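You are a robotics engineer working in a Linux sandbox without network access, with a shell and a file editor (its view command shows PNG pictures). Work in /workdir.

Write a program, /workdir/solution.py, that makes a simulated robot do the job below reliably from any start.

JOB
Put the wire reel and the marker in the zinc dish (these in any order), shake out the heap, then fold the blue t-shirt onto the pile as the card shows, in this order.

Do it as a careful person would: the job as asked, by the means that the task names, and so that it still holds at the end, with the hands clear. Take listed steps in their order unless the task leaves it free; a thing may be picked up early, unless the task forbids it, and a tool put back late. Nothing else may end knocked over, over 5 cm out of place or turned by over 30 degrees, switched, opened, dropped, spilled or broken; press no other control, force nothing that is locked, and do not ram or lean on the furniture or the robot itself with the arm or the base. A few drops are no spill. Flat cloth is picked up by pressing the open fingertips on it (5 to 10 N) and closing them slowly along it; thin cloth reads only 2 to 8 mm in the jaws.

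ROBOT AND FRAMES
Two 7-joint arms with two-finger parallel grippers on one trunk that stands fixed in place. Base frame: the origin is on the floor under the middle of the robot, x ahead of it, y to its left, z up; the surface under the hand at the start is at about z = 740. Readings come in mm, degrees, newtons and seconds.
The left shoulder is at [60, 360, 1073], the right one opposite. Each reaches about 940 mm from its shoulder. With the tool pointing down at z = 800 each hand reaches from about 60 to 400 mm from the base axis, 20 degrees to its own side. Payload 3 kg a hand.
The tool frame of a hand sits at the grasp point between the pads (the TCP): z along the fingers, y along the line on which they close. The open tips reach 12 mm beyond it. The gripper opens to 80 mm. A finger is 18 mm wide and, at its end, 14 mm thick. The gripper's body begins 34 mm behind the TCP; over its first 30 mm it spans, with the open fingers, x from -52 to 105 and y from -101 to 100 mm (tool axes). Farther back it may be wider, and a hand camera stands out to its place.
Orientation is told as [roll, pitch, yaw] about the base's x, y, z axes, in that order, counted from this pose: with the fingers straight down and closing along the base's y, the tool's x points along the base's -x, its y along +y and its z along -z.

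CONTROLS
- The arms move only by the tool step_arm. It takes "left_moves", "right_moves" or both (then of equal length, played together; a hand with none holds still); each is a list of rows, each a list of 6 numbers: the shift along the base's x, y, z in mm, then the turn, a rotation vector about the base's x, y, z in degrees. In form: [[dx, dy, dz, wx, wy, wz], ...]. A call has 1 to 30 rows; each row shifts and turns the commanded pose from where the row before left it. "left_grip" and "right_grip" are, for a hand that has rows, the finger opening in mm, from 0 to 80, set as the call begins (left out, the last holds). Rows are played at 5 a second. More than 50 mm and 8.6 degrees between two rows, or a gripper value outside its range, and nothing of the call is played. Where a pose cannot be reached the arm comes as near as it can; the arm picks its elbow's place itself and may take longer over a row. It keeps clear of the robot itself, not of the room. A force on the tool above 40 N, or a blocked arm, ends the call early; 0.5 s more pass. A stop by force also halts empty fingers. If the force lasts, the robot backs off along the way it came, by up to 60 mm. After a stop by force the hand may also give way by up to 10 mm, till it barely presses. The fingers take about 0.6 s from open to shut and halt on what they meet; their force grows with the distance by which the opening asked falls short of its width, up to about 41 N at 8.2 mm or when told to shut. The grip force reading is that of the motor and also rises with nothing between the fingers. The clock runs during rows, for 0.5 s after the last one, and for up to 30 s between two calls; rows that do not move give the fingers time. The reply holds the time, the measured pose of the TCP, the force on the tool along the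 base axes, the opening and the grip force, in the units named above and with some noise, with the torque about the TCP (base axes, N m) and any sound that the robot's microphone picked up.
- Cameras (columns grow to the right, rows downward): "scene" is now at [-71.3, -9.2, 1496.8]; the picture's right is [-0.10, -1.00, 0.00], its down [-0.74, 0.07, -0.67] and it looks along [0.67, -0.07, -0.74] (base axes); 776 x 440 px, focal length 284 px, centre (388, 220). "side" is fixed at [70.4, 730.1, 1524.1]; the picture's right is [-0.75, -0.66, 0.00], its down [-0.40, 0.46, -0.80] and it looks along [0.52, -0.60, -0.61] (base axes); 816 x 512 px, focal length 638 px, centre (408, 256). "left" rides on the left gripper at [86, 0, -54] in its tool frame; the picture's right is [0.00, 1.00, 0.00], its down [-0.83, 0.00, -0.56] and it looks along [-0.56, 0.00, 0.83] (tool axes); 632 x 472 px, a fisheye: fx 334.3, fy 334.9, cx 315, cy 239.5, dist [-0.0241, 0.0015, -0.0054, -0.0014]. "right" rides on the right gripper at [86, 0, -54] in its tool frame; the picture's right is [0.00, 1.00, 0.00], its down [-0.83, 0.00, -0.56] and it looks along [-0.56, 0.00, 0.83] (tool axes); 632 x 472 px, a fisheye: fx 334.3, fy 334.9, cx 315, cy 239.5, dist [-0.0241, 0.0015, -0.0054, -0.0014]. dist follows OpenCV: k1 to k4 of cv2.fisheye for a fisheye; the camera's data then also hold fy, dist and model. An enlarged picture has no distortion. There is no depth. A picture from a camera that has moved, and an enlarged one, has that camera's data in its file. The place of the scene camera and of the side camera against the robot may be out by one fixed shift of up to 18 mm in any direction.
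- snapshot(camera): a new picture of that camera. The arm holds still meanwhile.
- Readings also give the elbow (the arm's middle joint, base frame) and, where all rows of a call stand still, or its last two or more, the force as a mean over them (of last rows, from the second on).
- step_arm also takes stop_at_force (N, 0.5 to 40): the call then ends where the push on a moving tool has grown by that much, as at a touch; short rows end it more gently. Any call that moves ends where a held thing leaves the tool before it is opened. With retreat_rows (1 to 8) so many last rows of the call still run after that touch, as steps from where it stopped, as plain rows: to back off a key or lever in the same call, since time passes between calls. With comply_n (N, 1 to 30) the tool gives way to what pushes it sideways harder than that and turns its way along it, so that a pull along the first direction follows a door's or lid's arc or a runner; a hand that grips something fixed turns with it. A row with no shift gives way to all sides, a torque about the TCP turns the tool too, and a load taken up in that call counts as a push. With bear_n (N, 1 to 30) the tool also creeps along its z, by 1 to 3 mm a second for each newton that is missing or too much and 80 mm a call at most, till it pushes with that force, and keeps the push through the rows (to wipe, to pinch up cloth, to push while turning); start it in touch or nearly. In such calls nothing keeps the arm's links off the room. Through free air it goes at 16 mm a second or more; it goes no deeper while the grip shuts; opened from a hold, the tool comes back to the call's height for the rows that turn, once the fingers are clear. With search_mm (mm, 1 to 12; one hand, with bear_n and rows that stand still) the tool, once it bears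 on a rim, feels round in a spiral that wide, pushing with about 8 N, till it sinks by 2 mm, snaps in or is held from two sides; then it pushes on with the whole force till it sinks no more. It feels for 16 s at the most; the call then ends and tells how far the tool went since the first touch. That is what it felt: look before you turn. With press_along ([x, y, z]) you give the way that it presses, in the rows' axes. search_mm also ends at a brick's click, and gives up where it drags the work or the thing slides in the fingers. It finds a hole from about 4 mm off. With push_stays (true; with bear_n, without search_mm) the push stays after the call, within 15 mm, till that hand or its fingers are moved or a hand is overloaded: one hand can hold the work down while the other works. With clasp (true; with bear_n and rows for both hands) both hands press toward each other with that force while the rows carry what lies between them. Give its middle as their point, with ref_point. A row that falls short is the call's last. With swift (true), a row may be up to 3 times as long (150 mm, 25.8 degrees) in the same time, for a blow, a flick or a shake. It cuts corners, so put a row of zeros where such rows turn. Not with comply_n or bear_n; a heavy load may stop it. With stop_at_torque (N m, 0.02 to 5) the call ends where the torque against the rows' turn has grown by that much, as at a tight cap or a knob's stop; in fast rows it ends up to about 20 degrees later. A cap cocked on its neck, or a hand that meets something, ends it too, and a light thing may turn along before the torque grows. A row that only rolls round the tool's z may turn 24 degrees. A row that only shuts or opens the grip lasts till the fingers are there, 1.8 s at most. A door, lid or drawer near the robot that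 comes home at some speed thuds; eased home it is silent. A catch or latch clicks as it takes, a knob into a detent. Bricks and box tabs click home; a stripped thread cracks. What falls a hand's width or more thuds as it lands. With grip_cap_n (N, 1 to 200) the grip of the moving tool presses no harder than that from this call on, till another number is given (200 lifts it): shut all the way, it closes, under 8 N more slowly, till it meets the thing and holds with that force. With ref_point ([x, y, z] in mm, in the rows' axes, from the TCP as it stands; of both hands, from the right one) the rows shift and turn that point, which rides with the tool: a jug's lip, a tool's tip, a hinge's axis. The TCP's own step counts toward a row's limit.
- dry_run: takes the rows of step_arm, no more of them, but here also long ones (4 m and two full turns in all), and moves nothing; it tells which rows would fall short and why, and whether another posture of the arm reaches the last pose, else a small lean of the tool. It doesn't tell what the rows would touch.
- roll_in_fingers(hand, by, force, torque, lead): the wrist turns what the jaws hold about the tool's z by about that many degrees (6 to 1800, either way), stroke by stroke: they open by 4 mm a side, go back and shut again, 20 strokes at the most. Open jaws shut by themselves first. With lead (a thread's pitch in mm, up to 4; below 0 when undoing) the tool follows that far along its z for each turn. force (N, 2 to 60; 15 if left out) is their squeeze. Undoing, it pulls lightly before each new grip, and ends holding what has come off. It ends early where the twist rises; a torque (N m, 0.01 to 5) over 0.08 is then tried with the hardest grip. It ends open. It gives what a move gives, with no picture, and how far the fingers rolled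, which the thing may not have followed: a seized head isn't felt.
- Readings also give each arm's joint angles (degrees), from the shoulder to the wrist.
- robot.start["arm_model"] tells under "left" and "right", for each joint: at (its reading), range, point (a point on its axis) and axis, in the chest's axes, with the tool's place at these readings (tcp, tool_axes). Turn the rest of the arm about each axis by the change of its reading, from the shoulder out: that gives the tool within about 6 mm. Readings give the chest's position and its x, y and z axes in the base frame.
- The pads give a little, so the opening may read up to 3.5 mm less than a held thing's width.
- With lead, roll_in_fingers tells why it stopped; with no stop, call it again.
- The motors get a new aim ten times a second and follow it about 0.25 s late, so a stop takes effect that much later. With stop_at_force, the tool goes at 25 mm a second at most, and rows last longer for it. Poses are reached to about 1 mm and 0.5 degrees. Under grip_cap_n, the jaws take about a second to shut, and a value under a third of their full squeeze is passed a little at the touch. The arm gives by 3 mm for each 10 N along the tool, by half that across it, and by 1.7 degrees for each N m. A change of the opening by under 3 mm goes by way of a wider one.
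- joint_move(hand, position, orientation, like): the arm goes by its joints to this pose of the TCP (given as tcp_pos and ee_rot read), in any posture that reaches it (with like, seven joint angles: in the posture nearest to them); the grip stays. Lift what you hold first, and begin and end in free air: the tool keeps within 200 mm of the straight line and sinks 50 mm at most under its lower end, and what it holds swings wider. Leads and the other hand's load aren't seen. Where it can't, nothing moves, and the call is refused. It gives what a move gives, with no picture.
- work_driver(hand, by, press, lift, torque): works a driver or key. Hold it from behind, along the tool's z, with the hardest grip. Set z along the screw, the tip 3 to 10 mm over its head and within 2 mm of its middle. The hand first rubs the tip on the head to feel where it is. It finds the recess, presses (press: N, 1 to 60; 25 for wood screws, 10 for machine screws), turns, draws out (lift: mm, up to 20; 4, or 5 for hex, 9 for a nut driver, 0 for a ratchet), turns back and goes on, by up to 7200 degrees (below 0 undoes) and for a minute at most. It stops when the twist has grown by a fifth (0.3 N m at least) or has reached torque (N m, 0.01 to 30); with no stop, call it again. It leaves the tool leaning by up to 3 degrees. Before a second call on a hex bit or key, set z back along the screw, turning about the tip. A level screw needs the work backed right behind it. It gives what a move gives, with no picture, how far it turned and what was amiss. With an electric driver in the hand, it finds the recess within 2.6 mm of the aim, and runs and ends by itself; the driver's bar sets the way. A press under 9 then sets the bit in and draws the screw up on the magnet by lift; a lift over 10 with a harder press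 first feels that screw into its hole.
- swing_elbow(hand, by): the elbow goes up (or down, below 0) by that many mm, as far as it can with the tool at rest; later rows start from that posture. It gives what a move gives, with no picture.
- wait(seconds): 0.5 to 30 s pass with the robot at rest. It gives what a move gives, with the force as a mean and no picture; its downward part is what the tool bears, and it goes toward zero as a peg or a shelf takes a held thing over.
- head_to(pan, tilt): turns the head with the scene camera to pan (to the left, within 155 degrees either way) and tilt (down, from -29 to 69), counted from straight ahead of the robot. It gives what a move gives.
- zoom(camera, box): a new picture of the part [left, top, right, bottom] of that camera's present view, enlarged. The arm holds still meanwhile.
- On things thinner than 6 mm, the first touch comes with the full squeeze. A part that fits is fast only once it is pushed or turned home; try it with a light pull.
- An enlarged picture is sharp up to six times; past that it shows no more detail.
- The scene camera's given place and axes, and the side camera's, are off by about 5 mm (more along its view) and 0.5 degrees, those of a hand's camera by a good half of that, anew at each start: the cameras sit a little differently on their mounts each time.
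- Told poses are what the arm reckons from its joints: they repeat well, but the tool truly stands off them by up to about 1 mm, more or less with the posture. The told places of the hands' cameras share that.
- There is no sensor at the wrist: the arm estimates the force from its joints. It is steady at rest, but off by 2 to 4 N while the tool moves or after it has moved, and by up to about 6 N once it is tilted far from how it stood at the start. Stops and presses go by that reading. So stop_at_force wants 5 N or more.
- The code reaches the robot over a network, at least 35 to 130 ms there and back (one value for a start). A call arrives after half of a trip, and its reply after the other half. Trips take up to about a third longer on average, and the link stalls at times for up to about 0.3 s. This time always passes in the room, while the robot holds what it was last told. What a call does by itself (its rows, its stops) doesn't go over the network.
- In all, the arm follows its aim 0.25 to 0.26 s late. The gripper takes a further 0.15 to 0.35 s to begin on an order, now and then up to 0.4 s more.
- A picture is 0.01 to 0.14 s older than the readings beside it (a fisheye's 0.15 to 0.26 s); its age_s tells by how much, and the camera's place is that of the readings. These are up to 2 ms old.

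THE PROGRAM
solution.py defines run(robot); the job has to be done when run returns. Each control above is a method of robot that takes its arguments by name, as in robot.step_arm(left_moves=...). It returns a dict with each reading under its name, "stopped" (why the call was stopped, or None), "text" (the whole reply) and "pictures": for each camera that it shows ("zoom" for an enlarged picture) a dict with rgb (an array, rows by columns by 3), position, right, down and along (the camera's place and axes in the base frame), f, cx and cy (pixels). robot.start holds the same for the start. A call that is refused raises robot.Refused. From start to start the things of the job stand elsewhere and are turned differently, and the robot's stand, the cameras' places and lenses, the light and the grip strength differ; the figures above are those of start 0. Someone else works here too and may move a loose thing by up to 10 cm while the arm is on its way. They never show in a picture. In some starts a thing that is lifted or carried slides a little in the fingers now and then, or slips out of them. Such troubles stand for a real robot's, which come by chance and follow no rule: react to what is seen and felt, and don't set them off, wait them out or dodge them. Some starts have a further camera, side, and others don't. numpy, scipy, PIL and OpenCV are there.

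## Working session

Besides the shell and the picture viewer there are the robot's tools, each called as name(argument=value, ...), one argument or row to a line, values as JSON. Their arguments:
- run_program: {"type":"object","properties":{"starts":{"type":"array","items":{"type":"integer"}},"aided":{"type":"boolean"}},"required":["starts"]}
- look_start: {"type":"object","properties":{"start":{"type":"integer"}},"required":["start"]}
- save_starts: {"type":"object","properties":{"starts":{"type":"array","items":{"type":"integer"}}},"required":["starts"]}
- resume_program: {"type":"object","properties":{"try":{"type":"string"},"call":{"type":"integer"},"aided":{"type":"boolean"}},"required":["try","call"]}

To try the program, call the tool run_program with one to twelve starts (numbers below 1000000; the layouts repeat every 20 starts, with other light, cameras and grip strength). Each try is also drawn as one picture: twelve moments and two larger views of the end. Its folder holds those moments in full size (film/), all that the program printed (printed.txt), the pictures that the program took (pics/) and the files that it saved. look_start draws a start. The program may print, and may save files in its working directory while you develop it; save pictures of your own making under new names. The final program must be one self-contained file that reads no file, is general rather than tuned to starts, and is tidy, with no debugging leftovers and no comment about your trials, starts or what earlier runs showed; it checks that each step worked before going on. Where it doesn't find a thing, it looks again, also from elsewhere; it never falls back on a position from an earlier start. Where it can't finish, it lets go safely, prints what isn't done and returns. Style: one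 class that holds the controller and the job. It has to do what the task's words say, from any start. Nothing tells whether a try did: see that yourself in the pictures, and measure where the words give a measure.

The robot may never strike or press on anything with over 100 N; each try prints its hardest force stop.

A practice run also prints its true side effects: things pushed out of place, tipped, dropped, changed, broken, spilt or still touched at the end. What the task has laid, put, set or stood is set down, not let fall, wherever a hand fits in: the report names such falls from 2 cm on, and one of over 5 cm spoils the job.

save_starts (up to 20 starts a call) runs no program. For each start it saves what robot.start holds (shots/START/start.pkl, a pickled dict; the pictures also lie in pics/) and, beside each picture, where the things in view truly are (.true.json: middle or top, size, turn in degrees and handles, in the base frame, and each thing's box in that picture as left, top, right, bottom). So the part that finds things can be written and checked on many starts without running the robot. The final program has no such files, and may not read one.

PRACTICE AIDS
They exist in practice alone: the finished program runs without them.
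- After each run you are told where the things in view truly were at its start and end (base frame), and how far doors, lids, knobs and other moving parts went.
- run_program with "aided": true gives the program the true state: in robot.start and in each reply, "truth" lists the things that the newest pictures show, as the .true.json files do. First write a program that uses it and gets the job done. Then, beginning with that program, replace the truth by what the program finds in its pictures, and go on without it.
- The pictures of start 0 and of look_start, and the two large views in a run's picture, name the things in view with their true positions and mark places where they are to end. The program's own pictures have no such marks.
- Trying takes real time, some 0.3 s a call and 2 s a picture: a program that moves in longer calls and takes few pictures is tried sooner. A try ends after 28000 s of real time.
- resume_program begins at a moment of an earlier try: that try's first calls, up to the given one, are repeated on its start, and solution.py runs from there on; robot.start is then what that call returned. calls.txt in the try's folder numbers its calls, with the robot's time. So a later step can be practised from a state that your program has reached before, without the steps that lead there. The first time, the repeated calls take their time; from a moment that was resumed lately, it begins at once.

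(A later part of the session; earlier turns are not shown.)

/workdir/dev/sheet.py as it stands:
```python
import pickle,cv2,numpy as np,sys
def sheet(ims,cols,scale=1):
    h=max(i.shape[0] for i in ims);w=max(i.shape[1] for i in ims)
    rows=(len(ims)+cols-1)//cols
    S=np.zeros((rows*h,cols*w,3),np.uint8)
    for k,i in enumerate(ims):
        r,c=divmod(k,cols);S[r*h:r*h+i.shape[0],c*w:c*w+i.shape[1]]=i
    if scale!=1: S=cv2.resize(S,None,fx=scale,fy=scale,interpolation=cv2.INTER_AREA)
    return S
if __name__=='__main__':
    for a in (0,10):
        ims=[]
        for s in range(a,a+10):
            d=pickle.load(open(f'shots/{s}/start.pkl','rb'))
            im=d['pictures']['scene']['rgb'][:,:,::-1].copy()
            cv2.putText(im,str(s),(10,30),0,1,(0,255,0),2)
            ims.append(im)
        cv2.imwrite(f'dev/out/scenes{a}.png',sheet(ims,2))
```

View /workdir/dev/out/a.png

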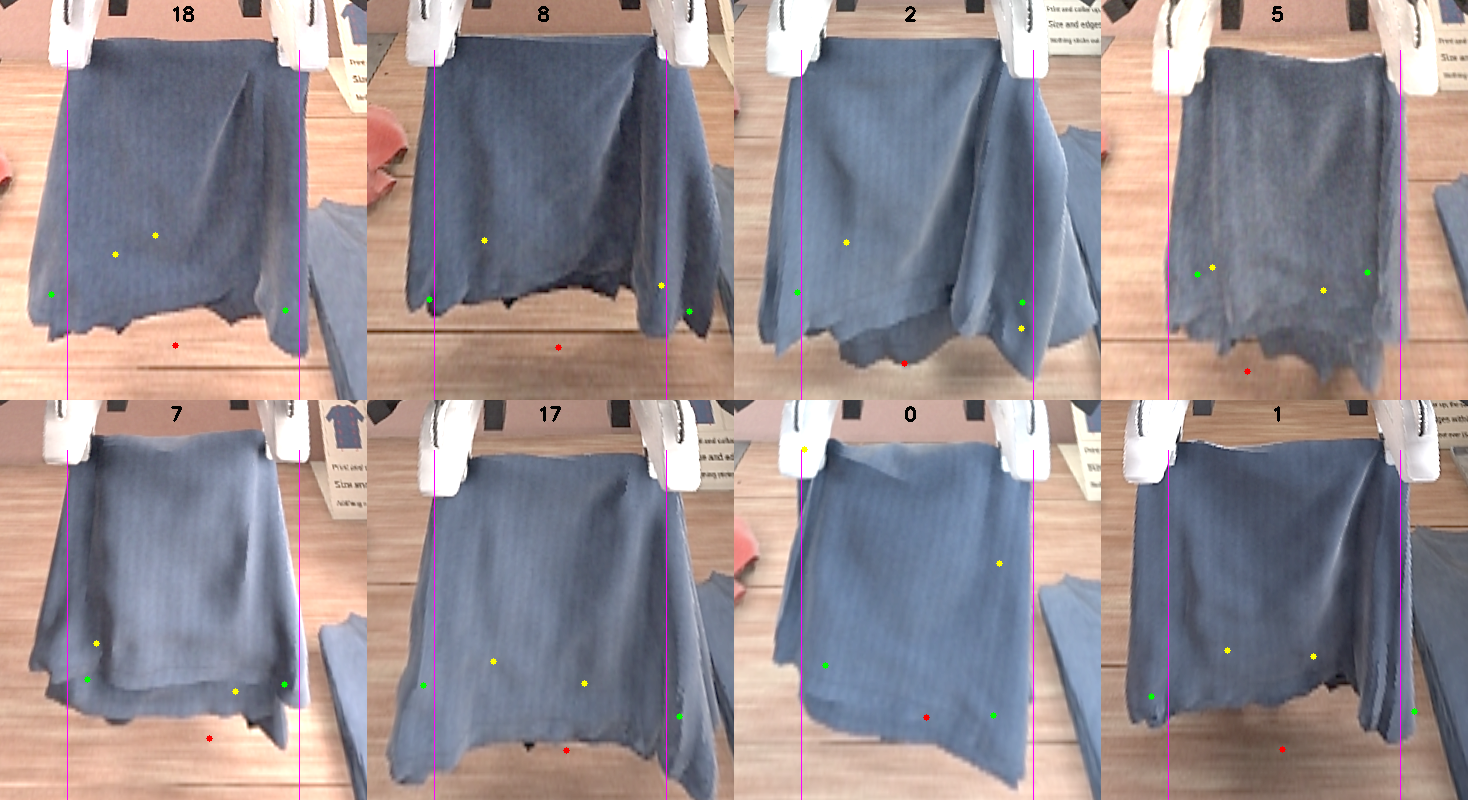

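```bash
cd /workdir/dev; grep -B3 -A6 -m1 'passed it' /workdir/runs/023_start3/log.txt | cut -c1-330; echo; grep -B3 -A3 'leant' /workdir/runs/023_start1/log.txt | cut -c1-400; echo; for s in 18 7 5 17 0 8 2 1; do grep -E 'carry<sweep 15' /workdir/runs/023_start$s/log.txt | tail -1 | cut -c1-230; done; ls sim; cat sim/u3.py; wc -l sim/*.py sim/*.c*
```

```text
   corner right [-224, 655] [-228, 658]
#166 t260.2|4306 press<pinch 6  r:839,-236,890 F0,3,0 w31.9 r[-2,-5,33] q[10,53,-2,65,2,56,-24]
#167 t261.4|4312 press<pinch 3  r:840,-236,793 F0,3,-2 w31.9 r[0,-7,32] q[8,62,0,64,3,47,-26]
     ! stopped in row 3 (right hand): the force on the tool passed its limit at 40 N (the readings are from after the stop); the commanded pose is now the measured one
#168 t262.6|4314 press<pinch 3  r:841,-234,785 F0,2,1 w31.9 r[0,-7,32] q[8,64,0,62,3,47,-26]
#169 t263.7|4316 press<pinch 3  r:843,-234,780 F-2,4,3 w31.9 r[-1,-8,32] q[9,64,0,62,3,46,-25]
#170 t265.0|4320 pinch<turn_over 1  r:843,-234,779 F-4,3,5 w0.0 r[-1,-8,32] q[9,64,0,62,3,46,-25]
#171 t266.1|4330 press<pinch 3  r:836,-229,774 F-1,3,0 w38.0 r[0,-8,32] q[8,64,1,64,4,45,-26]
     ! stopped in row 3 (right hand): the force on the tool passed its limit at 40 N (the readings are from after the stop); the commanded pose is now the measured one
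#172 t267.3|4342 press<pinch 3  r:837,-229,772 F-4,2,7 w38.0 r[0,-8,32] q[9,64,1,64,3,44,-25]

   near 286.86 326.11
#221 t334.5|5364 carry<sweep 10  l:628,-232,1140 F1,0,1 w7.7 r[15,-16,-92] q[47,42,-1,54,1,63,-44] r:628,-498,1139 F-1,-1,0 w4.5 r[0,0,90] q[98,-61,-75,99,-59,98,-67]
#222 t335.6|5396 carry<sweep 15  l:618,-232,1077 F1,0,2 w7.7 r[12,-12,-91] q[47,43,-1,58,1,61,-44] r:619,-498,1081 F0,0,1 w4.5 r[0,0,90] q[95,-63,-78,106,-61,93,-65]
     ! the right forearm leant on something, up to 27 N / stopped in row 3 (right hand): the arm was blocked; the commanded pose is now the measured one
FAILED the shirt slipped out or the hand met something
#223 t338.7|5514 put_down 11  l:450,132,848 F1,0,2 w7.4 r[0,0,-90] q[33,9,-2,147,0,24,-60] r:450,-130,851 F0,0,0 w4.5 r[0,0,90] q[125,-59,-99,140,-75,61,-11]
#224 t340.3|5566 let_go<put_down 1  l:451,132,848 F1,-1,2 w80.0 r[0,0,-90] q[32,9,-2,147,1,24,-60] r:450,-129,850 F0,0,1 w79.7 r[0,0,90] q[125,-59,-99,140,-75,61,-12]

#198 t293.6|4535 carry<sweep 15  l:320,-234,813 F3,1,1 w7.2 r[0,0,-90] q[63,38,3,104,-3,38,-22] r:320,-476,812 F2,1,-1 w4.7 r[14,-6,89] q[67,-10,-98,165,-22,32,-99]
#265 t386.9|5825 carry<sweep 15  l:316,-241,812 F0,0,2 w4.0 r[0,0,-90] q[57,39,10,103,-11,38,-17] r:315,-467,811 F-1,2,1 w3.6 r[17,-7,89] q[38,1,-60,166,2,32,-114]
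#201 t306.2|5267 carry<sweep 15  l:323,-246,811 F1,-2,3 w6.3 r[0,0,-90] q[54,41,13,101,-13,40,-15] r:323,-474,812 F0,-1,-1 w4.1 r[13,-6,89] q[79,0,-102,167,0,27,-113]
#200 t316.5|5763 carry<sweep 15  l:323,-246,813 F-1,-2,2 w4.2 r[0,0,-90] q[58,40,9,101,-10,39,-17] r:322,-472,812 F2,0,2 w3.4 r[15,-6,89] q[62,-27,-99,162,-48,41,-80]
#244 t375.2|6136 carry<sweep 15  l:337,-256,811 F1,0,2 w6.5 r[0,0,-90] q[58,42,8,97,-9,42,-19] r:337,-485,811 F1,0,2 w5.2 r[9,-4,90] q[78,-6,-106,166,-16,23,-104]
#201 t321.4|5567 carry<sweep 15  l:337,-246,812 F2,-1,2 w5.2 r[0,0,-90] q[48,42,19,99,-20,41,-12] r:335,-502,811 F2,1,2 w4.1 r[7,-4,90] q[74,-6,-107,166,-20,21,-104]
#251 t406.1|6138 carry<sweep 15  l:334,-249,812 F2,0,0 w4.4 r[0,0,-90] q[63,41,3,99,-4,41,-22] r:333,-483,811 F1,0,0 w3.4 r[11,-5,90] q[70,-11,-102,165,-27,28,-96]
#222 t335.6|5396 carry<sweep 15  l:618,-232,1077 F1,0,2 w7.7 r[12,-12,-91] q[47,43,-1,58,1,61,-44] r:619,-498,1081 F0,0,1 w4.5 r[0,0,90] q[95,-63,-78,106,-61,93,-65]
c1.py
cloth.py
e1.py
e2.py
ex.py
f1.py
f2.py
f3.py
h1.py
h2.py
heap0.npy
heap1.npy
heap10.npy
heap11.npy
heap18.npy
heap2.npy
heap3.npy
heap4.npy
heap5.npy
heap6.npy
heap7.npy
jit.py
k1.py
log.txt
run1.py
s1.py
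t1.py
t2.py
u1.py
u2.py
u3.py
vs.sh
world.py
from ex import *
ims=[];V=int(os.environ.get('V',0));g={**G};exec(open('../expG.py').read(),g)
for st in map(int,sys.argv[2:]):
    t0=time.time();r=Robot(st,c=18,flat=eval(os.environ.get('FLAT','None')));j=clear(r);j.robot=T=Trace(r,V);g['setup'](j,st);row=[]
    look=j.look
    def spy(*a):
        m=look(*a)
        if (not a or a[0]<760) and (r.t>10 or 'FLAT' in os.environ): row.append(edges(r,200))
        return m
    j.look=spy
    try:
        F=j.shake_out();print(st,F,round(r.t));r.c.keep=4;r.c.cmax=.3
        j.fold_sides(F);j.fold_hem(F);m=j.look(750)
        d=min(j.lane-320,-350)-r.pile[1];r.pile[1]+=d;r.fixed[1]=box_(r.pile,[186,143,21],r.pR);j.pile=(r.pile[:2]-[12,0],np.array([345,275]),0)
        P_=r.room[0];k=(P_[:,0]<670)&(P_[:,2]>739)&(P_[:,2]<780)&(np.arange(len(P_))>len(P_)-900)&(P_[:,1]<-300+r.off)&(P_[:,0]>250);P_[k,1]+=d
        j.onto_pile(F,m);r.wait(1);row.append(edges(r,200));print(r.score(),r.t)
    except Failed as e: print(st,'FAILED',e,round(r.t))
    ims+=(row[-12:]+[row[0]*0]*12)[:6 if len(row)<7 else 12];print(round(time.time()-t0),'s')
cv2.imwrite(f'/workdir/dev/out/a{sys.argv[1]}.png',sheet(T.film[:36],9) if V else sheet(ims,6))
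    3 sim/c1.py
  314 sim/cloth.py
   16 sim/e1.py
   10 sim/e2.py
   43 sim/ex.py
   38 sim/f1.py
   17 sim/f2.py
   23 sim/f3.py
   15 sim/h1.py
   16 sim/h2.py
  215 sim/jit.py
    7 sim/k1.py
    6 sim/run1.py
    4 sim/s1.py
   32 sim/t1.py
    9 sim/t2.py
   15 sim/u1.py
   22 sim/u2.py
   19 sim/u3.py
  288 sim/world.py
 1112 totalwc: 'sim/*.c*': No such file or directory
```

```bash
cd /workdir; ls runs | awk -F_ '{print $1}' | uniq -c | tr '\n' ' '; echo; for d in runs/019* runs/020* runs/021* runs/016* runs/017*; do [ -f $d/log.txt ] && (echo $d; grep '^#' $d/log.txt | grep -v ' t0.0' | sed -n '1p;$p' | cut -c1-40); done | head -60; for s in 18 7 5 17 0 8 2 3 15 10 1 4; do echo $s $(grep -m1 'carry<sweep 15' runs/023_start$s/log.txt | cut -c1-20)  $(grep 'carry<sweep 15' runs/023_start$s/log.txt | tail -1| cut -c1-20); done
```

```text
      1 002       1 003       4 004       1 005       2 006      12 007      12 008       3 009      12 010       1 011      10 012       5 013       4 014       8 015       8 016      12 017      12 018       1 019       1 020       2 021      12 022      12 023 
runs/019_start10
#1 t55.0|4  10  l:850,125,800 F-1,1,-1 w
#20 t88.2|61 repose<rest joint_move  r:3
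runs/020_start15
#1 t53.9|2  10  l:850,125,804 F0,-1,0 w8
#20 t86.2|29 repose<rest joint_move  r:3
runs/021_start1
#1 t1.8|4 rest 5  l:330,210,1400 F0,0,2 
#45 t83.9|138 repose<rest joint_move  l:
runs/021_start4
#1 t2.0|4 rest 6  l:330,140,1400 F2,-1,-
#47 t88.5|147 repose<rest joint_move  l:
runs/016_start1
#1 t1.8|2 rest<overlook 5  l:330,210,140
#73 t95.4|156 peek<pile 6  r:370,-541,12
runs/016_start10
#1 t2.0|2 rest<overlook 6  l:330,210,140
#92 t131.2|194 peek<pile 6  r:395,-576,1
runs/016_start11
#1 t1.8|2 rest<overlook 5  l:330,210,140
#53 t76.0|120 peek<pile 6  r:393,-569,12
runs/016_start4
#1 t2.0|2 rest<overlook 6  l:329,210,139
#54 t80.4|119 peek<pile 6  r:373,-762,12
runs/016_start5
#1 t2.6|2 rest<overlook 6  l:330,210,140
#64 t92.2|138 peek<pile 6  r:382,-554,11
runs/016_start7
#1 t1.7|2 rest<overlook 5  l:331,210,139
#53 t71.5|114 peek<pile 6  r:378,-561,12
runs/016_start8
#1 t1.7|2 rest<overlook 5  l:330,210,140
#66 t85.4|137 peek<pile 6  r:397,-665,11
runs/016_start9
#1 t1.8|2 rest<overlook 5  l:330,210,140
#68 t98.3|156 peek<pile 6  r:384,-640,12
runs/017_start0
#1 t1.8|4 rest<overlook 5  l:330,210,140
#69 t94.9|294 rest 6  l:330,204,1400 F1,
runs/017_start1
#1 t1.8|7 rest<overlook 5  l:330,210,140
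#56 t73.8|325 rest 5  l:330,210,1399 F0,
runs/017_start10
#1 t2.0|5 rest<overlook 6  l:330,210,140
#63 t87.7|387 rest 6  l:330,210,1400 F-2
runs/017_start15
#1 t1.8|6 rest<overlook 5  l:330,210,140
#85 t84.2|409 peek<pick 2  r:458,181,903
runs/017_start17
#1 t1.9|5 rest<overlook 6  l:330,210,140
#83 t115.0|585 rest 5  l:330,210,1400 F-
runs/017_start18
#1 t1.8|5 rest<overlook 5  l:330,210,140
#62 t83.8|508 rest 6  l:330,210,1400 F2,
runs/017_start2
#1 t1.8|5 rest<overlook 5  l:330,210,140
#84 t114.4|527 rest 6  l:330,210,1400 F0
runs/017_start3
#1 t1.9|5 rest<overlook 6  l:330,210,139
#56 t77.1|278 rest 6  l:330,210,1400 F0,
18 #198 t293.6|4535 car #198 t293.6|4535 car
7 #265 t386.9|5825 car #265 t386.9|5825 car
5 #201 t306.2|5267 car #201 t306.2|5267 car
17 #200 t316.5|5763 car #200 t316.5|5763 car
0 #244 t375.2|6136 car #244 t375.2|6136 car
8 #201 t321.4|5567 car #201 t321.4|5567 car
2 #251 t406.1|6138 car #251 t406.1|6138 car
3
15
10
1 #222 t335.6|5396 car #222 t335.6|5396 car
4
```

```bash
cd /workdir/dev/sim; cat ex.py; sed -n 1,200p cloth.py | cut -c1-220
```

```text
import sys,os,time,copy
sys.path.insert(0,'/workdir/dev/sim');from world import *
from sheet import sheet
def loadjob(parts=None):
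    import glob
    src=''.join(open(f).read() for f in sorted(glob.glob('/workdir/dev/p/[a-y]_*.py')))
    g={'__name__':'job','P':lambda *a:print(*[np.round(x).astype(int).tolist() if isinstance(x,np.ndarray) else round(x,1) if isinstance(x,float) else x for x in a])};open('/tmp/job_all.py','w').write(src);exec(compile(src,'/tmp/job_all.py','exec'),g);return g
box_=box;G=loadjob();globals().update({k:v for k,v in G.items() if k not in('project','__name__','__builtins__')})
def disp(im): return np.ascontiguousarray(im[::-1,::-1])
def px(p): c=to_cells(p);return (int(GRID.shape[1]-1-c[1]),int(GRID.shape[0]-1-c[0]))
def edges(r,n=300):
    """top view with the true boundary drawn: red top edge, green hem, yellow sleeve ends"""
    im=r.view(at=(600,r.off*.5-60,740),half=440,n=n);P=r.c.P;U=r.c.UV
    f=lambda p:(int(n*.65-(p[1]-r.off*.5+60)*n/880),int(n/2-(p[0]-600)*n/880))
    for uv,col in[((76,0),(0,0,255)),((216,70),(255,0,255)),((369,188),(0,255,255)),((280,312),(0,160,160)),((245,680),(0,255,0))]:
        for s in(1,-1): cv2.circle(im,f(r.at(s*uv[0],uv[1])),3,col,-1)
    return im
def clear(r):
    for o in r.obj.values(): o['p']=r.dish+[0,0,10]
    j=Job(r);j.lane=min(0,max(-70,r.pile[1]+140+515));j.taken|=(GRID[...,1]<r.pile[1]+152)&(GRID[...,0]<680)|(GRID[...,1]<-330+r.off)&(GRID[...,0]>850);return j
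class Trace:
    """prints calls and keeps a film"""
    def __init__(s,r,verbose=1): s.r=r;s.start=r.start;s.Refused=Refused;s.v=verbose;s.film=[];s.n=0
    def __getattr__(s,name):
        def f(**k):
            r=s.r;n0=len(r.notes);o=getattr(r,name)(**k);s.n+=1;fr=sys._getframe(1);st=[]
            while fr and len(st)<2:
                if fr.f_code.co_name not in('call','move','carry','stand','snapshot','<listcomp>','<dictcomp>','<module>'): st.append(fr.f_code.co_name)
                fr=fr.f_back
            hs=[h for h in HS if h+'_moves' in k];I=lambda v:','.join('%d'%round(x) for x in v)
            if hs and (s.v or len(r.notes)>n0):
                print(f'#{s.n} {r.t:.0f} {"<".join(st)}',*[f"{h[0]}:{I(r.p[h])}"+(f" [{I(r.c.UV[r.pin[h][0],:2].mean(0))}]" if r.pin[h] is not None else '') for h in hs],*r.notes[n0:][:2])
            if hs and s.v:
                c=dict(position=np.array([1040,420,1560.]),f=150,cx=100,cy=100);c['along']=unit([420,-30,1120]-c['position']);c['right']=unit(np.cross(c['along'],[0,0,1]));c['down']=np.cross(c['along'],c['right'])
                im=r.render(c,(200,200)).clip(0,255).astype(np.uint8)[:,:,::-1].copy();cv2.putText(im,str(s.n),(3,14),0,.5,(0,255,0),1);s.film.append(im)
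            return o
        return f
SV=[];_sv=G['side_view']
def side_view_spy(picture,top,width=210.):
    P_,m,seen=_sv(picture,top,width);im=(255*(sample(picture,P_)[0][:,:,::-1]/255.)**.65).astype(np.uint8).copy()
    cv2.drawContours(im,cv2.findContours(m.astype(np.uint8),0,1)[0],-1,(0,255,0),1)
    SV.append(cv2.resize(im,None,fx=.6,fy=.6));return P_,m,seen
G['side_view']=side_view_spy
import numpy as np
from jit import jit
from scipy.spatial import Delaunay
import cv2
f32=np.float32;i32=np.int32
DT=0.0008;TH=4.0;MARG=9.0;CELL=0.05
HALF=[(76,0),(95,18),(216,70),(369,188),(280,312),(245,275),(245,680)]
def pattern(h=15):
    def line(a,b):
        a,b=np.array(a,float),np.array(b,float);n=max(1,round(np.linalg.norm(b-a)/h));return [a+(b-a)*k/n for k in range(n)]
    panels=[]
    for drop in(22,):
        P=[];seam=[]
        side=[];ss=[]
        for k in range(len(HALF)-1):
            L=line(HALF[k],HALF[k+1]);side+=L;ss+=[True]+[k!=3]*(len(L)-1)
        side.append(np.array(HALF[-1],float));ss.append(True)
        hem=line(HALF[-1],(-245,680))[1:]
        n=13 if drop>50 else 9
        neck=[np.array([-76*np.cos(t),drop*np.sin(t)]) for t in np.linspace(0,np.pi,n+1)[1:-1]] if drop>50 else [np.array([u,drop*(1-(u/76)**2)]) for u in np.linspace(-76,76,n+1)[1:-1]]
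        B=np.array(side+hem+[p*[-1,1] for p in side[::-1]]+neck);seam=ss+[False]*len(hem)+ss[::-1]+[False]*len(neck)
        G=np.array([(i*h*.866,(j+.5*(i&1))*h) for i in range(-30,31) for j in range(45)])+np.random.default_rng(drop).normal(0,.9,(61*45,2))
        G=np.array([g for g in G if cv2.pointPolygonTest(B.astype(f32),tuple(g),True)>h*.55])
        Q=np.r_[B,G];T=Delaunay(Q).simplices
        T=np.array([t for t in T if cv2.pointPolygonTest(B.astype(f32),tuple(Q[t].mean(0)),True)>1])
        panels.append((Q,T,np.array(seam+[False]*len(G))))
    UV=[];idx={};TT=[];TP=[]
    for s,(Q,T,seam) in zip((1,-1),panels):
        m=[]
        for q,z in zip(Q,seam):
            k=(round(q[0],2),round(q[1],2),s)
            if k not in idx: idx[k]=len(UV);UV.append((*q,k[2],0))
            m.append(idx[k])
        T=np.array(m)[T];TT.append(T if s>0 else T[:,::-1]);TP+=[s]*len(T)
    UV=np.array(UV);T=np.concatenate(TT);TP=np.array(TP)
    return UV,T,TP
@jit
def gen(P:'V',n:'i',T:'I',nt:'i',UV:'V',TU:'V',H:'I',NX:'I',CI:'I',CB:'V',CN:'V',cap:'i',OH:'I',ON:'I',OS:'V',NH:'I',NN:'I',NS:'V',E:'V',mem:'f',cmax:'f'):
    for i in range(32768):
        H[i]=-1
    for i in range(n):
        q=P[i]*CELL+100.0
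        k=((int(X(q))&31)<<10)|((int(Y(q))&31)<<5)|(int(Z(q))&31)
        NX[i]=H[k]
        H[k]=i
        NH[i]=-1
    m=0
    for t in range(nt):
        ia=T[t*3]
        ib=T[t*3+1]
        ic=T[t*3+2]
        a=P[ia]
        e1=P[ib]-a
        e2=P[ic]-a
        nn=cross(e1,e2)
        l=dot(nn,nn)
        if l<300.0:
            continue
        g1=cross(e2,nn)/l
        g2=cross(nn,e1)/l
        nn=nn*rsqrt(l)
        ex=abs(nn)*MARG+2.0
        lo=(min(min(e1,e2),0.0)+a-ex)*CELL+100.0
        hi=(max(max(e1,e2),0.0)+a+ex)*CELL+101.0
        tu=TU[t]
        z0=int(Z(lo))
        z1=int(Z(hi))
        for x in range(int(X(lo)),int(X(hi))):
            for y in range(int(Y(lo)),int(Y(hi))):
                k=((x&31)<<10)|((y&31)<<5)
                for z in range(z0,z1):
                    j=H[k|(z&31)]
                    while j>=0:
                        i=j
                        j=NX[j]
                        p=P[i]-a
                        b1=dot(p,g1)
                        b2=dot(p,g2)
                        b0=1.0-b1-b2
                        d=dot(p,nn)
                        if min(min(b0,b1),min(b2,MARG-abs(d)-0.14))<-0.14:
                            continue
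                        u=UV[i]-tu
                        r=X(u)*X(u)+Y(u)*Y(u)
                        if abs(Z(u))<1.5:
                            if r<700.0:
                                continue
                        s=1.0
                        if d<0.0:
                            s=-1.0
                        lim=cmax
                        if abs(Z(u))>1.5 and r<900.0:
                            s=-1.0
                            lim=0.6
                        elif abs(d)<mem:
                            o=OH[i]
                            best=700.0
                            while o>=0:
                                w=OS[o]-tu
                                r=X(w)*X(w)+Y(w)*Y(w)+Z(w)*Z(w)*1000.0
                                if r<best:
                                    best=r
                                    s=W(w)
                                o=ON[o]
                        if m<cap:
                            NS[m]=tu+E[3]*s
                            NN[m]=NH[i]
                            NH[i]=m
                            CI[m*4]=i
                            CI[m*4+1]=ia
                            CI[m*4+2]=ib
                            CI[m*4+3]=ic
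                            CB[m]=E[0]*b0+E[1]*b1+E[2]*b2+E[3]*lim
                            CN[m]=nn*s
                            m+=1
    return m
@jit
def boxes(P:'V',n:'i',B:'V',nb:'i',BI:'I'):
    m=0
    for b in range(nb):
        c=B[b*6]
        ax=B[b*6+1]
        ay=B[b*6+2]
        az=B[b*6+3]
        h=B[b*6+4]
        hx=X(h)+16.0
        hy=Y(h)+16.0
        hz=Z(h)+16.0
        for i in range(n):
            p=P[i]-c
            if abs(dot(p,az))<hz and abs(dot(p,ax))<hx and abs(dot(p,ay))<hy:
                BI[m*2]=i
                BI[m*2+1]=b*6
                m+=1
    return m
@jit
def step(P:'V',O:'V',Wt:'F',n:'i',EI:'I',EL:'F',ne:'i',HI:'I',HK:'V',nh:'i',CI:'I',CB:'V',CN:'V',nc:'i',B:'V',nb:'i',BI:'I',nbi:'i',N:'V',E:'V',steps:'i',damp:'f',drag:'f',mu:'f',bend:'f',comp:'f'):
    g=E[2]*(9810.0*DT*DT)
    for it in range(steps):
        for b in range(nb):
            B[b*6]=B[b*6]+B[b*6+5]
        for i in range(n):
            p=P[i]
            v=p-O[i]
            O[i]=p
            if Wt[i]>0.0:
                q=N[i]
                d=dot(q,v)
                v=v*damp-g-q*(d*abs(d)*drag)
            P[i]=p+v
        if (it&1)==0:
            for k in range(nh):
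                i=HI[k*4]
                j=HI[k*4+1]
                ib=HI[k*4+2]
                ic=HI[k*4+3]
                h=HK[k]
                v=(P[i]*X(h)+P[j]*Y(h)+P[ib]*Z(h)+P[ic]*W(h))*bend
                P[i]-=v*X(h)*Wt[i]
                P[j]-=v*Y(h)*Wt[j]
                P[ib]-=v*Z(h)*Wt[ib]
                P[ic]-=v*W(h)*Wt[ic]
        for k in range(ne):
            i=EI[k*2]
            j=EI[k*2+1]
            p=P[i]
            q=P[j]
            v=p-q
            wi=Wt[i]
            wj=Wt[j]
            d=1.0-EL[k]*rsqrt(dot(v,v)+0.01)
            v=v*(max(d,d*comp)*rcp(wi+wj+0.0001))
            P[i]=p-v*wi
            P[j]=q+v*wj
        for k in range(nc):
            i=CI[k*4]
            j=CI[k*4+1]
            ib=CI[k*4+2]
            ic=CI[k*4+3]
            h=CB[k]
            b0=X(h)
            b1=Y(h)
            b2=Z(h)
            q=CN[k]
            p=P[i]-P[j]*b0-P[ib]*b1-P[ic]*b2
            d=TH-dot(p,q)
            if d>0.0:
                v=p-(O[i]-O[j]*b0-O[ib]*b1-O[ic]*b2)
                vn=dot(v,q)
                d=min(min(d,W(h)),max(0.02-vn,0.0))
                v=v-q*vn
                v=q*d-v*min(1.0,mu*d*rsqrt(dot(v,v)+1e-12))
                wi=Wt[i]
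                wj=Wt[j]*b0
                wb=Wt[ib]*b1
                wc=Wt[ic]*b2
                v=v*rcp(max(wi+wj*b0+wb*b1+wc*b2,0.5))
                P[i]+=v*wi
                P[j]-=v*wj
                P[ib]-=v*wb
```

```bash
cd /workdir/dev/sim; sed -n 200,314p cloth.py | cut -c1-220; grep -n "def \|^class " world.py; awk '/def grip|def close|def score|def step_arm|def play/{f=1} /def snapshot|def render/{f=0} f' world.py | cut -c1-260 | head -120
```

```text
                P[ib]-=v*wb
                P[ic]-=v*wc
        for k in range(nbi):
            i=BI[k*2]
            b=BI[k*2+1]
            p=P[i]-B[b]
            h=B[b+4]
            b0=dot(p,B[b+1])
            b1=dot(p,B[b+2])
            b2=dot(p,B[b+3])
            wi=abs(b0)-X(h)
            wj=abs(b1)-Y(h)
            d=abs(b2)-Z(h)
            if max(max(wi,wj),d)<0.0 and Wt[i]>0.0:
                if d>wi and d>wj:
                    q=B[b+3]*(b2/(abs(b2)+1e-9))
                elif wi>wj:
                    q=B[b+1]*(b0/(abs(b0)+1e-9))
                    d=wi
                else:
                    q=B[b+2]*(b1/(abs(b1)+1e-9))
                    d=wj
                v=P[i]-O[i]-B[b+5]
                vn=dot(v,q)
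                d=min(-d,max(0.05-vn,0.0))
                v=v-q*vn
                P[i]+=q*d-v*min(1.0,W(h)*d*rsqrt(dot(v,v)+1e-12))
    vn=0.0
    for i in range(n):
        v=P[i]-O[i]
        vn=max(vn,dot(v,v))
    return int(sqrt(vn)*1000.0)
@jit
def normals(P:'V',N:'V',n:'i',T:'I',TU:'V',nt:'i'):
    for i in range(n):
        N[i]=0.0
    for t in range(nt):
        a=T[t*3]
        b=T[t*3+1]
        c=T[t*3+2]
        q=cross(P[b]-P[a],P[c]-P[a])*Z(TU[t])
        N[a]+=q
        N[b]+=q
        N[c]+=q
    for i in range(n):
        N[i]=N[i]*rsqrt(dot(N[i],N[i])+1e-6)
class Cloth:
    def __init__(s,c=13,mu=.5,h=15):
        UV,T,TP=pattern(h);s.UV=UV.astype(f32);s.T=np.ascontiguousarray(T,i32);s.TP=TP;s.n=n=len(UV)
        s.TU=s.UV[T].mean(1);s.TU[:,2]=TP
        ed={}
        for t,p in zip(T,TP):
            for k in range(3): ed.setdefault((*sorted((t[k],t[(k+1)%3])),p),[]).append(t[(k+2)%3])
        E=np.array(sorted({k[:2] for k in ed}));rng=np.random.default_rng(0)
        s.EI=np.ascontiguousarray(E[rng.permutation(len(E))],i32);Q=UV[:,:2]
        s.EL=np.linalg.norm(Q[s.EI[:,0]]-Q[s.EI[:,1]],axis=1).astype(f32)
        H=np.array([(k[0],k[1],*o) for k,o in ed.items() if len(o)==2]);H=H[rng.permutation(len(H))]
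        cr=lambda a,b:abs(a[:,0]*b[:,1]-a[:,1]*b[:,0]);cot=lambda a,b:(a*b).sum(1)/cr(a,b)
        x0,x1,x2,x3=Q[H.T];c01=cot(x1-x0,x2-x0);c02=cot(x1-x0,x3-x0);c03=cot(x0-x1,x2-x1);c04=cot(x0-x1,x3-x1)
        K=np.stack([c03+c04,c01+c02,-c01-c03,-c02-c04],1)*np.sqrt(1/((cr(x1-x0,x2-x0)+cr(x1-x0,x3-x0))/2))[:,None]
        s.HI=np.ascontiguousarray(H,i32);s.HK=K.astype(f32);s.bend=c**3*9810/(.866*h*h)*DT*DT*2
        s.P=np.zeros((n,4),f32);s.P[:,:2]=Q;s.P[:,2]=UV[:,2]*TH/2;s.O=s.P.copy();s.W=np.ones(n,f32);s.N=s.P*0
        s.cap=cap=120000;s.H=np.zeros(32768,i32);s.NX=np.zeros(n,i32);s.CI=np.zeros(cap*4,i32);s.CB=np.zeros((cap,4),f32);s.CN=s.CB.copy()
        s.mem=[(np.full(n,-1,i32),np.zeros(cap,i32),np.zeros((cap,4),f32)) for _ in range(2)];s.E=np.eye(4,dtype=f32)
        s.BI=np.zeros(n*2*24,i32);s.mu=mu;s.damp=1-.8*DT;s.drag=.004;s.comp=.05;s.speed=0;s.run=99;s.age=0;s.nc=0;s.keep=4.;s.cmax=.6
    def advance(s,steps,B,pins=None,target=None):
        """B: boxes (nb*6,4); pins move to target in these steps"""
        s.W[:]=1
        if pins is not None and len(pins):
            s.W[pins]=0;s.O[pins,:3]=s.P[pins,:3]-(target-s.P[pins,:3])/steps
        normals(s.P,s.N,s.n,s.T,s.TU,len(s.T));nb=len(B)//6
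        while steps>0:
            k=min(steps,max(2,min(12,int(3.5/(s.speed+1e-3))//2*2)))
            if s.run>1.5 or s.age>60:
                s.mem=s.mem[::-1];s.run=s.age=0
                s.nc=gen(s.P,s.n,s.T,len(s.T),s.UV,s.TU,s.H,s.NX,s.CI,s.CB,s.CN,s.cap,*s.mem[0],*s.mem[1],s.E,s.keep,s.cmax)
            nbi=boxes(s.P,s.n,B,nb,s.BI)
            s.speed=step(s.P,s.O,s.W,s.n,s.EI,s.EL,len(s.EL),s.HI,s.HK,len(s.HI),s.CI,s.CB,s.CN,s.nc,B,nb,s.BI,nbi,s.N,s.E,k,s.damp,s.drag,s.mu,s.bend,s.comp)/1000
            s.run+=s.speed*k;s.age+=k;steps-=k
def box(c,h,R=np.eye(3),mu=.5,v=(0,0,0)):
    b=np.zeros((6,4),f32);b[0,:3]=c;b[1:4,:3]=R.T;b[4,:3]=h;b[4,3]=mu;b[5,:3]=v;return b
@jit
def raster(S:'V',A:'V',T:'I',nt:'i',D:'F',O:'V',w:'i',h:'i'):
    for t in range(nt):
        a=S[T[t*3]]
        b=S[T[t*3+1]]
        c=S[T[t*3+2]]
        lo=min(min(a,b),c)
        hi=max(max(a,b),c)
        if Z(lo)<=0.0 or X(hi)<0.0 or Y(hi)<0.0:
            continue
        b=b-a
        c=c-a
        d=X(b)*Y(c)-Y(b)*X(c)
        if abs(d)<1e-6:
            continue
        d=1.0/d
        aa=A[T[t*3]]
        ab=A[T[t*3+1]]-aa
        ac=A[T[t*3+2]]-aa
        x0=max(0,int(X(lo)))
        x1=min(w,int(X(hi))+1)
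        for y in range(max(0,int(Y(lo))),min(h,int(Y(hi))+1)):
            py=y-Y(a)
            for x in range(x0,x1):
                px=x-X(a)
                u=(px*Y(c)-py*X(c))*d
                v=(py*X(b)-px*Y(b))*d
                if min(min(u,v),1.0-u-v)>-0.001:
                    z=Z(a+b*u+c*v)
                    k=y*w+x
                    if z>D[k]:
                        D[k]=z
                        O[k]=aa+ab*u+ac*v
    return 0
8:def rv(v): return cv2.Rodrigues(np.asarray(v,float))[0]
9:def vr(R): return Rot.from_matrix(R).as_rotvec()
10:def rz(a): return rv([0,0,np.radians(a)])
12:class Arm:
13:    def __init__(s,h):
16:    def fk(s,q):
21:    def ik(s,q,p,R,n=25,pull=.03):
37:def quad(o,a,b,col,step=60):
43:def cube(c,h,R,col,step=60):
49:def tube(a,b,r,col,cap=1):
54:def join(M):
59:class Refused(Exception): pass
60:class Robot:
62:    def __init__(s,start,aided=False,out=None,flat=None,slip=0,c=13):
89:    def heap(s,start,xy):
98:    def under(s,p,cloth=True):
105:    def floor(s,h,p,R):
109:    def tick(s,pose):
133:    def fingers(s,h):
161:    def play(s,path,stop=None,bear=False):
187:    def rows(s,k,dry=False):
205:    def step_arm(s,**k):
221:    def dry_run(s,**k): return dict(stopped=None,pictures={},text='\n'.join(s.rows(k,True)[3]))
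222:    def joint_move(s,hand,position,orientation,like=None):
227:    def swing_elbow(s,hand,by): return s.wait(1)
228:    def wait(s,seconds):
231:    def head_to(s,pan,tilt): s.pan,s.tilt=pan,tilt;return s.wait(1.3)
232:    def bare(s): return {k:v for k,v in s.wait(.08).items() if k in('stopped','text','truth')}
233:    def snapshot(s,camera): o=s.bare();o['pictures']={camera:s.picture(camera)};return o
234:    def zoom(s,camera,box): o=s.bare();o['pictures']={'zoom':s.picture(camera,box)};return o
235:    def reply(s,why=None,text=''):
244:    def at(s,u,v): return s.c.P[np.hypot(s.c.UV[:,0]-u,s.c.UV[:,1]-v).argmin(),:3].astype(float)
245:    def camera(s,name):
251:    def meshes(s,arms=True):
259:    def render(s,c,shape,arms=True):
268:    def picture(s,name,box=None):
281:    def view(s,at=None,half=480,n=420,side=False):
286:    def score(s):
    def play(s,path,stop=None,bear=False):
        """path: per row (duration, {hand:(p,R)})"""
        hs=list(path[0][1]);K={h:[(s.p[h],s.R[h])]+[r[1][h] for r in path] for h in hs};T=np.r_[0,np.cumsum([r[0] for r in path])]
        V={h:[vr(b[1]@a[1].T) for a,b in zip(K[h],K[h][1:])] for h in hs};F0={h:np.linalg.norm(s.F[h]) for h in hs};why=None;t=0;end=T[-1]+.65
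        while t<end:
            t+=TICK;pose={}
            u=np.interp(t-np.linspace(.08,.42,9),T,np.arange(len(T)))
            for h in hs:
                k=np.minimum(u.astype(int),len(T)-2);p=np.mean([K[h][j][0]+(K[h][j+1][0]-K[h][j][0])*(x-j) for j,x in zip(k,u)],0);x=u.mean();j=min(int(x),len(T)-2);R=rv(V[h][j]*(x-j))@K[h][j][1]
                if why: p,R=s.p[h],s.R[h]
                elif p[2]<860:
                    z=s.floor(h,p,R)
                    if bear: p[2]=max(z,s.p[h][2]-(0 if s.want[h]<s.w[h] and s.pin[h] is not None else 16*TICK))
                    elif p[2]<z-(stop or 40)*.3 and p[2]<s.p[h][2]+1e-3 and s.pin[h] is None or p[2]<z-22:
                        why=f'stopped ({h} hand): touch';end=t+.5;p[2]=z+1
                        if not stop: s.notes.append(f'HIT {h} {s.t:.0f} {p.round()}')
                pose[h]=(p,R)
            s.tick(pose)
            if not why and any(np.linalg.norm(s.F[h])-F0[h]>(stop or 40) for h in hs): why='stopped: force';end=t+.5
            if getattr(s,'slipped',0) and not why: why='stopped: the held thing left the tool';end=t+.5
            s.slipped=False
            if t>=end and any(abs(s.w[h]-max(s.want[h],s.closing[h] or 0))>.1 for h in hs) and t<T[-1]+1.8: end=t+.1
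        for h in hs:
            if s.p[h][2]<860 and s.p[h][2]<s.floor(h,s.p[h],s.R[h])+.5: s.F[h][2]+=7
            if why or bear: s.q[h]=s.arm[h].ik(s.q[h],s.p[h],s.R[h])
        return why
    def rows(s,k,dry=False):
        hs=[h for h in HS if k.get(h+'_moves') is not None];M={h:np.array(k[h+'_moves'],float) for h in hs};n=len(M[hs[0]]);f=3 if k.get('swift') else 1
        if not 1<=n<=30 or any(len(m)!=n for m in M.values()): raise Refused('rows')
        if not dry and any(np.linalg.norm(m[:,:3],axis=1).max()>50*f or np.linalg.norm(m[:,3:],axis=1).max()>8.6*f for m in M.values()): raise Refused('row too long')
        if k.get('swift') and k.get('bear_n'): raise Refused('swift with bear')
        cur={h:(s.p[h],s.R[h]) for h in hs};q=dict(s.q);path=[];short={}
        for r in range(n):
            pose={};T=.2
            for h in hs:
                m=M[h][r];cur[h]=(cur[h][0]+m[:3],rv(np.radians(m[3:]))@cur[h][1]);pose[h]=cur[h]
                if m.any():
                    q1=s.arm[h].ik(q[h],*cur[h]);T=max(T,abs(q1-q[h]).max()/1.7);q[h]=q1;p,R=s.arm[h].fk(q1)[:2]
                    e=np.linalg.norm(p-cur[h][0])
                    if e>3: short[h]=f'{h} hand out of reach: row {r+1} short by {e:.0f} mm at {cur[h][0].round()} q{np.degrees(q1).round()}';pose[h]=(p,R)
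                    if k.get('stop_at_force'): T=max(T,np.linalg.norm(m[:3])/25)
                elif path: pose[h]=path[-1][1][h]
            path.append((T,pose))
        return hs,path,q,list(short.values())
    def step_arm(s,**k):
        hs,path,q,short=s.rows(k);s.q=q
        for h in hs:
            g=k.get(h+'_grip')
            if g is not None:
                if not 0<=g<=80: raise Refused('grip')
                s.want[h]=g
                if s.pin[h] is None and not s.held[h]: s.closing[h]=None
        s.notes+=short
        for h in hs:
            if s.w[h]>60: s.pin[h]=None
        o=s.reply(s.play(path,k.get('stop_at_force'),bool(k.get('bear_n'))),'\n'.join(short))
        if k.get('push_stays'):
            h=hs[0];L=(s.c.P[:,:3].astype(float)-s.p[h])@s.R[h];i=np.nonzero((abs(L[:,0])<14)&(abs(abs(L[:,1])-s.w[h]/2-5)<12))[0]
            if len(i): s.pin[h]=(i,L[i],L[i],s.t)
        return o
    def dry_run(s,**k): return dict(stopped=None,pictures={},text='\n'.join(s.rows(k,True)[3]))
    def joint_move(s,hand,position,orientation,like=None):
        a=s.arm[hand];R=Rot.from_euler('xyz',orientation,degrees=True).as_matrix()@R0;q0=s.q[hand];q=a.ik(q0 if like is None else np.radians(like),np.array(position,float),R,100,0)
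        if np.linalg.norm(a.fk(q)[0]-position)>3: raise Refused('unreachable')
        n=int(abs(q-q0).max()/.2)+2;s.q[hand]=q
        return s.reply(s.play([(.2,{hand:a.fk(q0+(q-q0)*(k+1)/n)[:2]}) for k in range(n)]))
    def swing_elbow(s,hand,by): return s.wait(1)
    def wait(s,seconds):
        for _ in range(int(seconds/TICK)): s.tick({})
        return s.reply()
    def head_to(s,pan,tilt): s.pan,s.tilt=pan,tilt;return s.wait(1.3)
    def bare(s): return {k:v for k,v in s.wait(.08).items() if k in('stopped','text','truth')}
    def score(s):
        L=(s.c.P[:,:3]-s.pile)@s.pR;lo,hi=L.min(0),L.max(0);N=s.c.N[np.hypot(s.c.UV[:,0],s.c.UV[:,1]-200)<40,2].mean()
        return dict(far=round(hi[0]-186),near=round(-186-lo[0]),left=round(hi[1]-143),right=round(-143-lo[1]),top=round(hi[2]-19),printup=round(-float(N),1),neck=((s.at(0,22)-s.pile)@s.pR)[:2].round().tolist(),indish=[bool(abs(o['p']-s.dish)[:2].max()<60) for 
```

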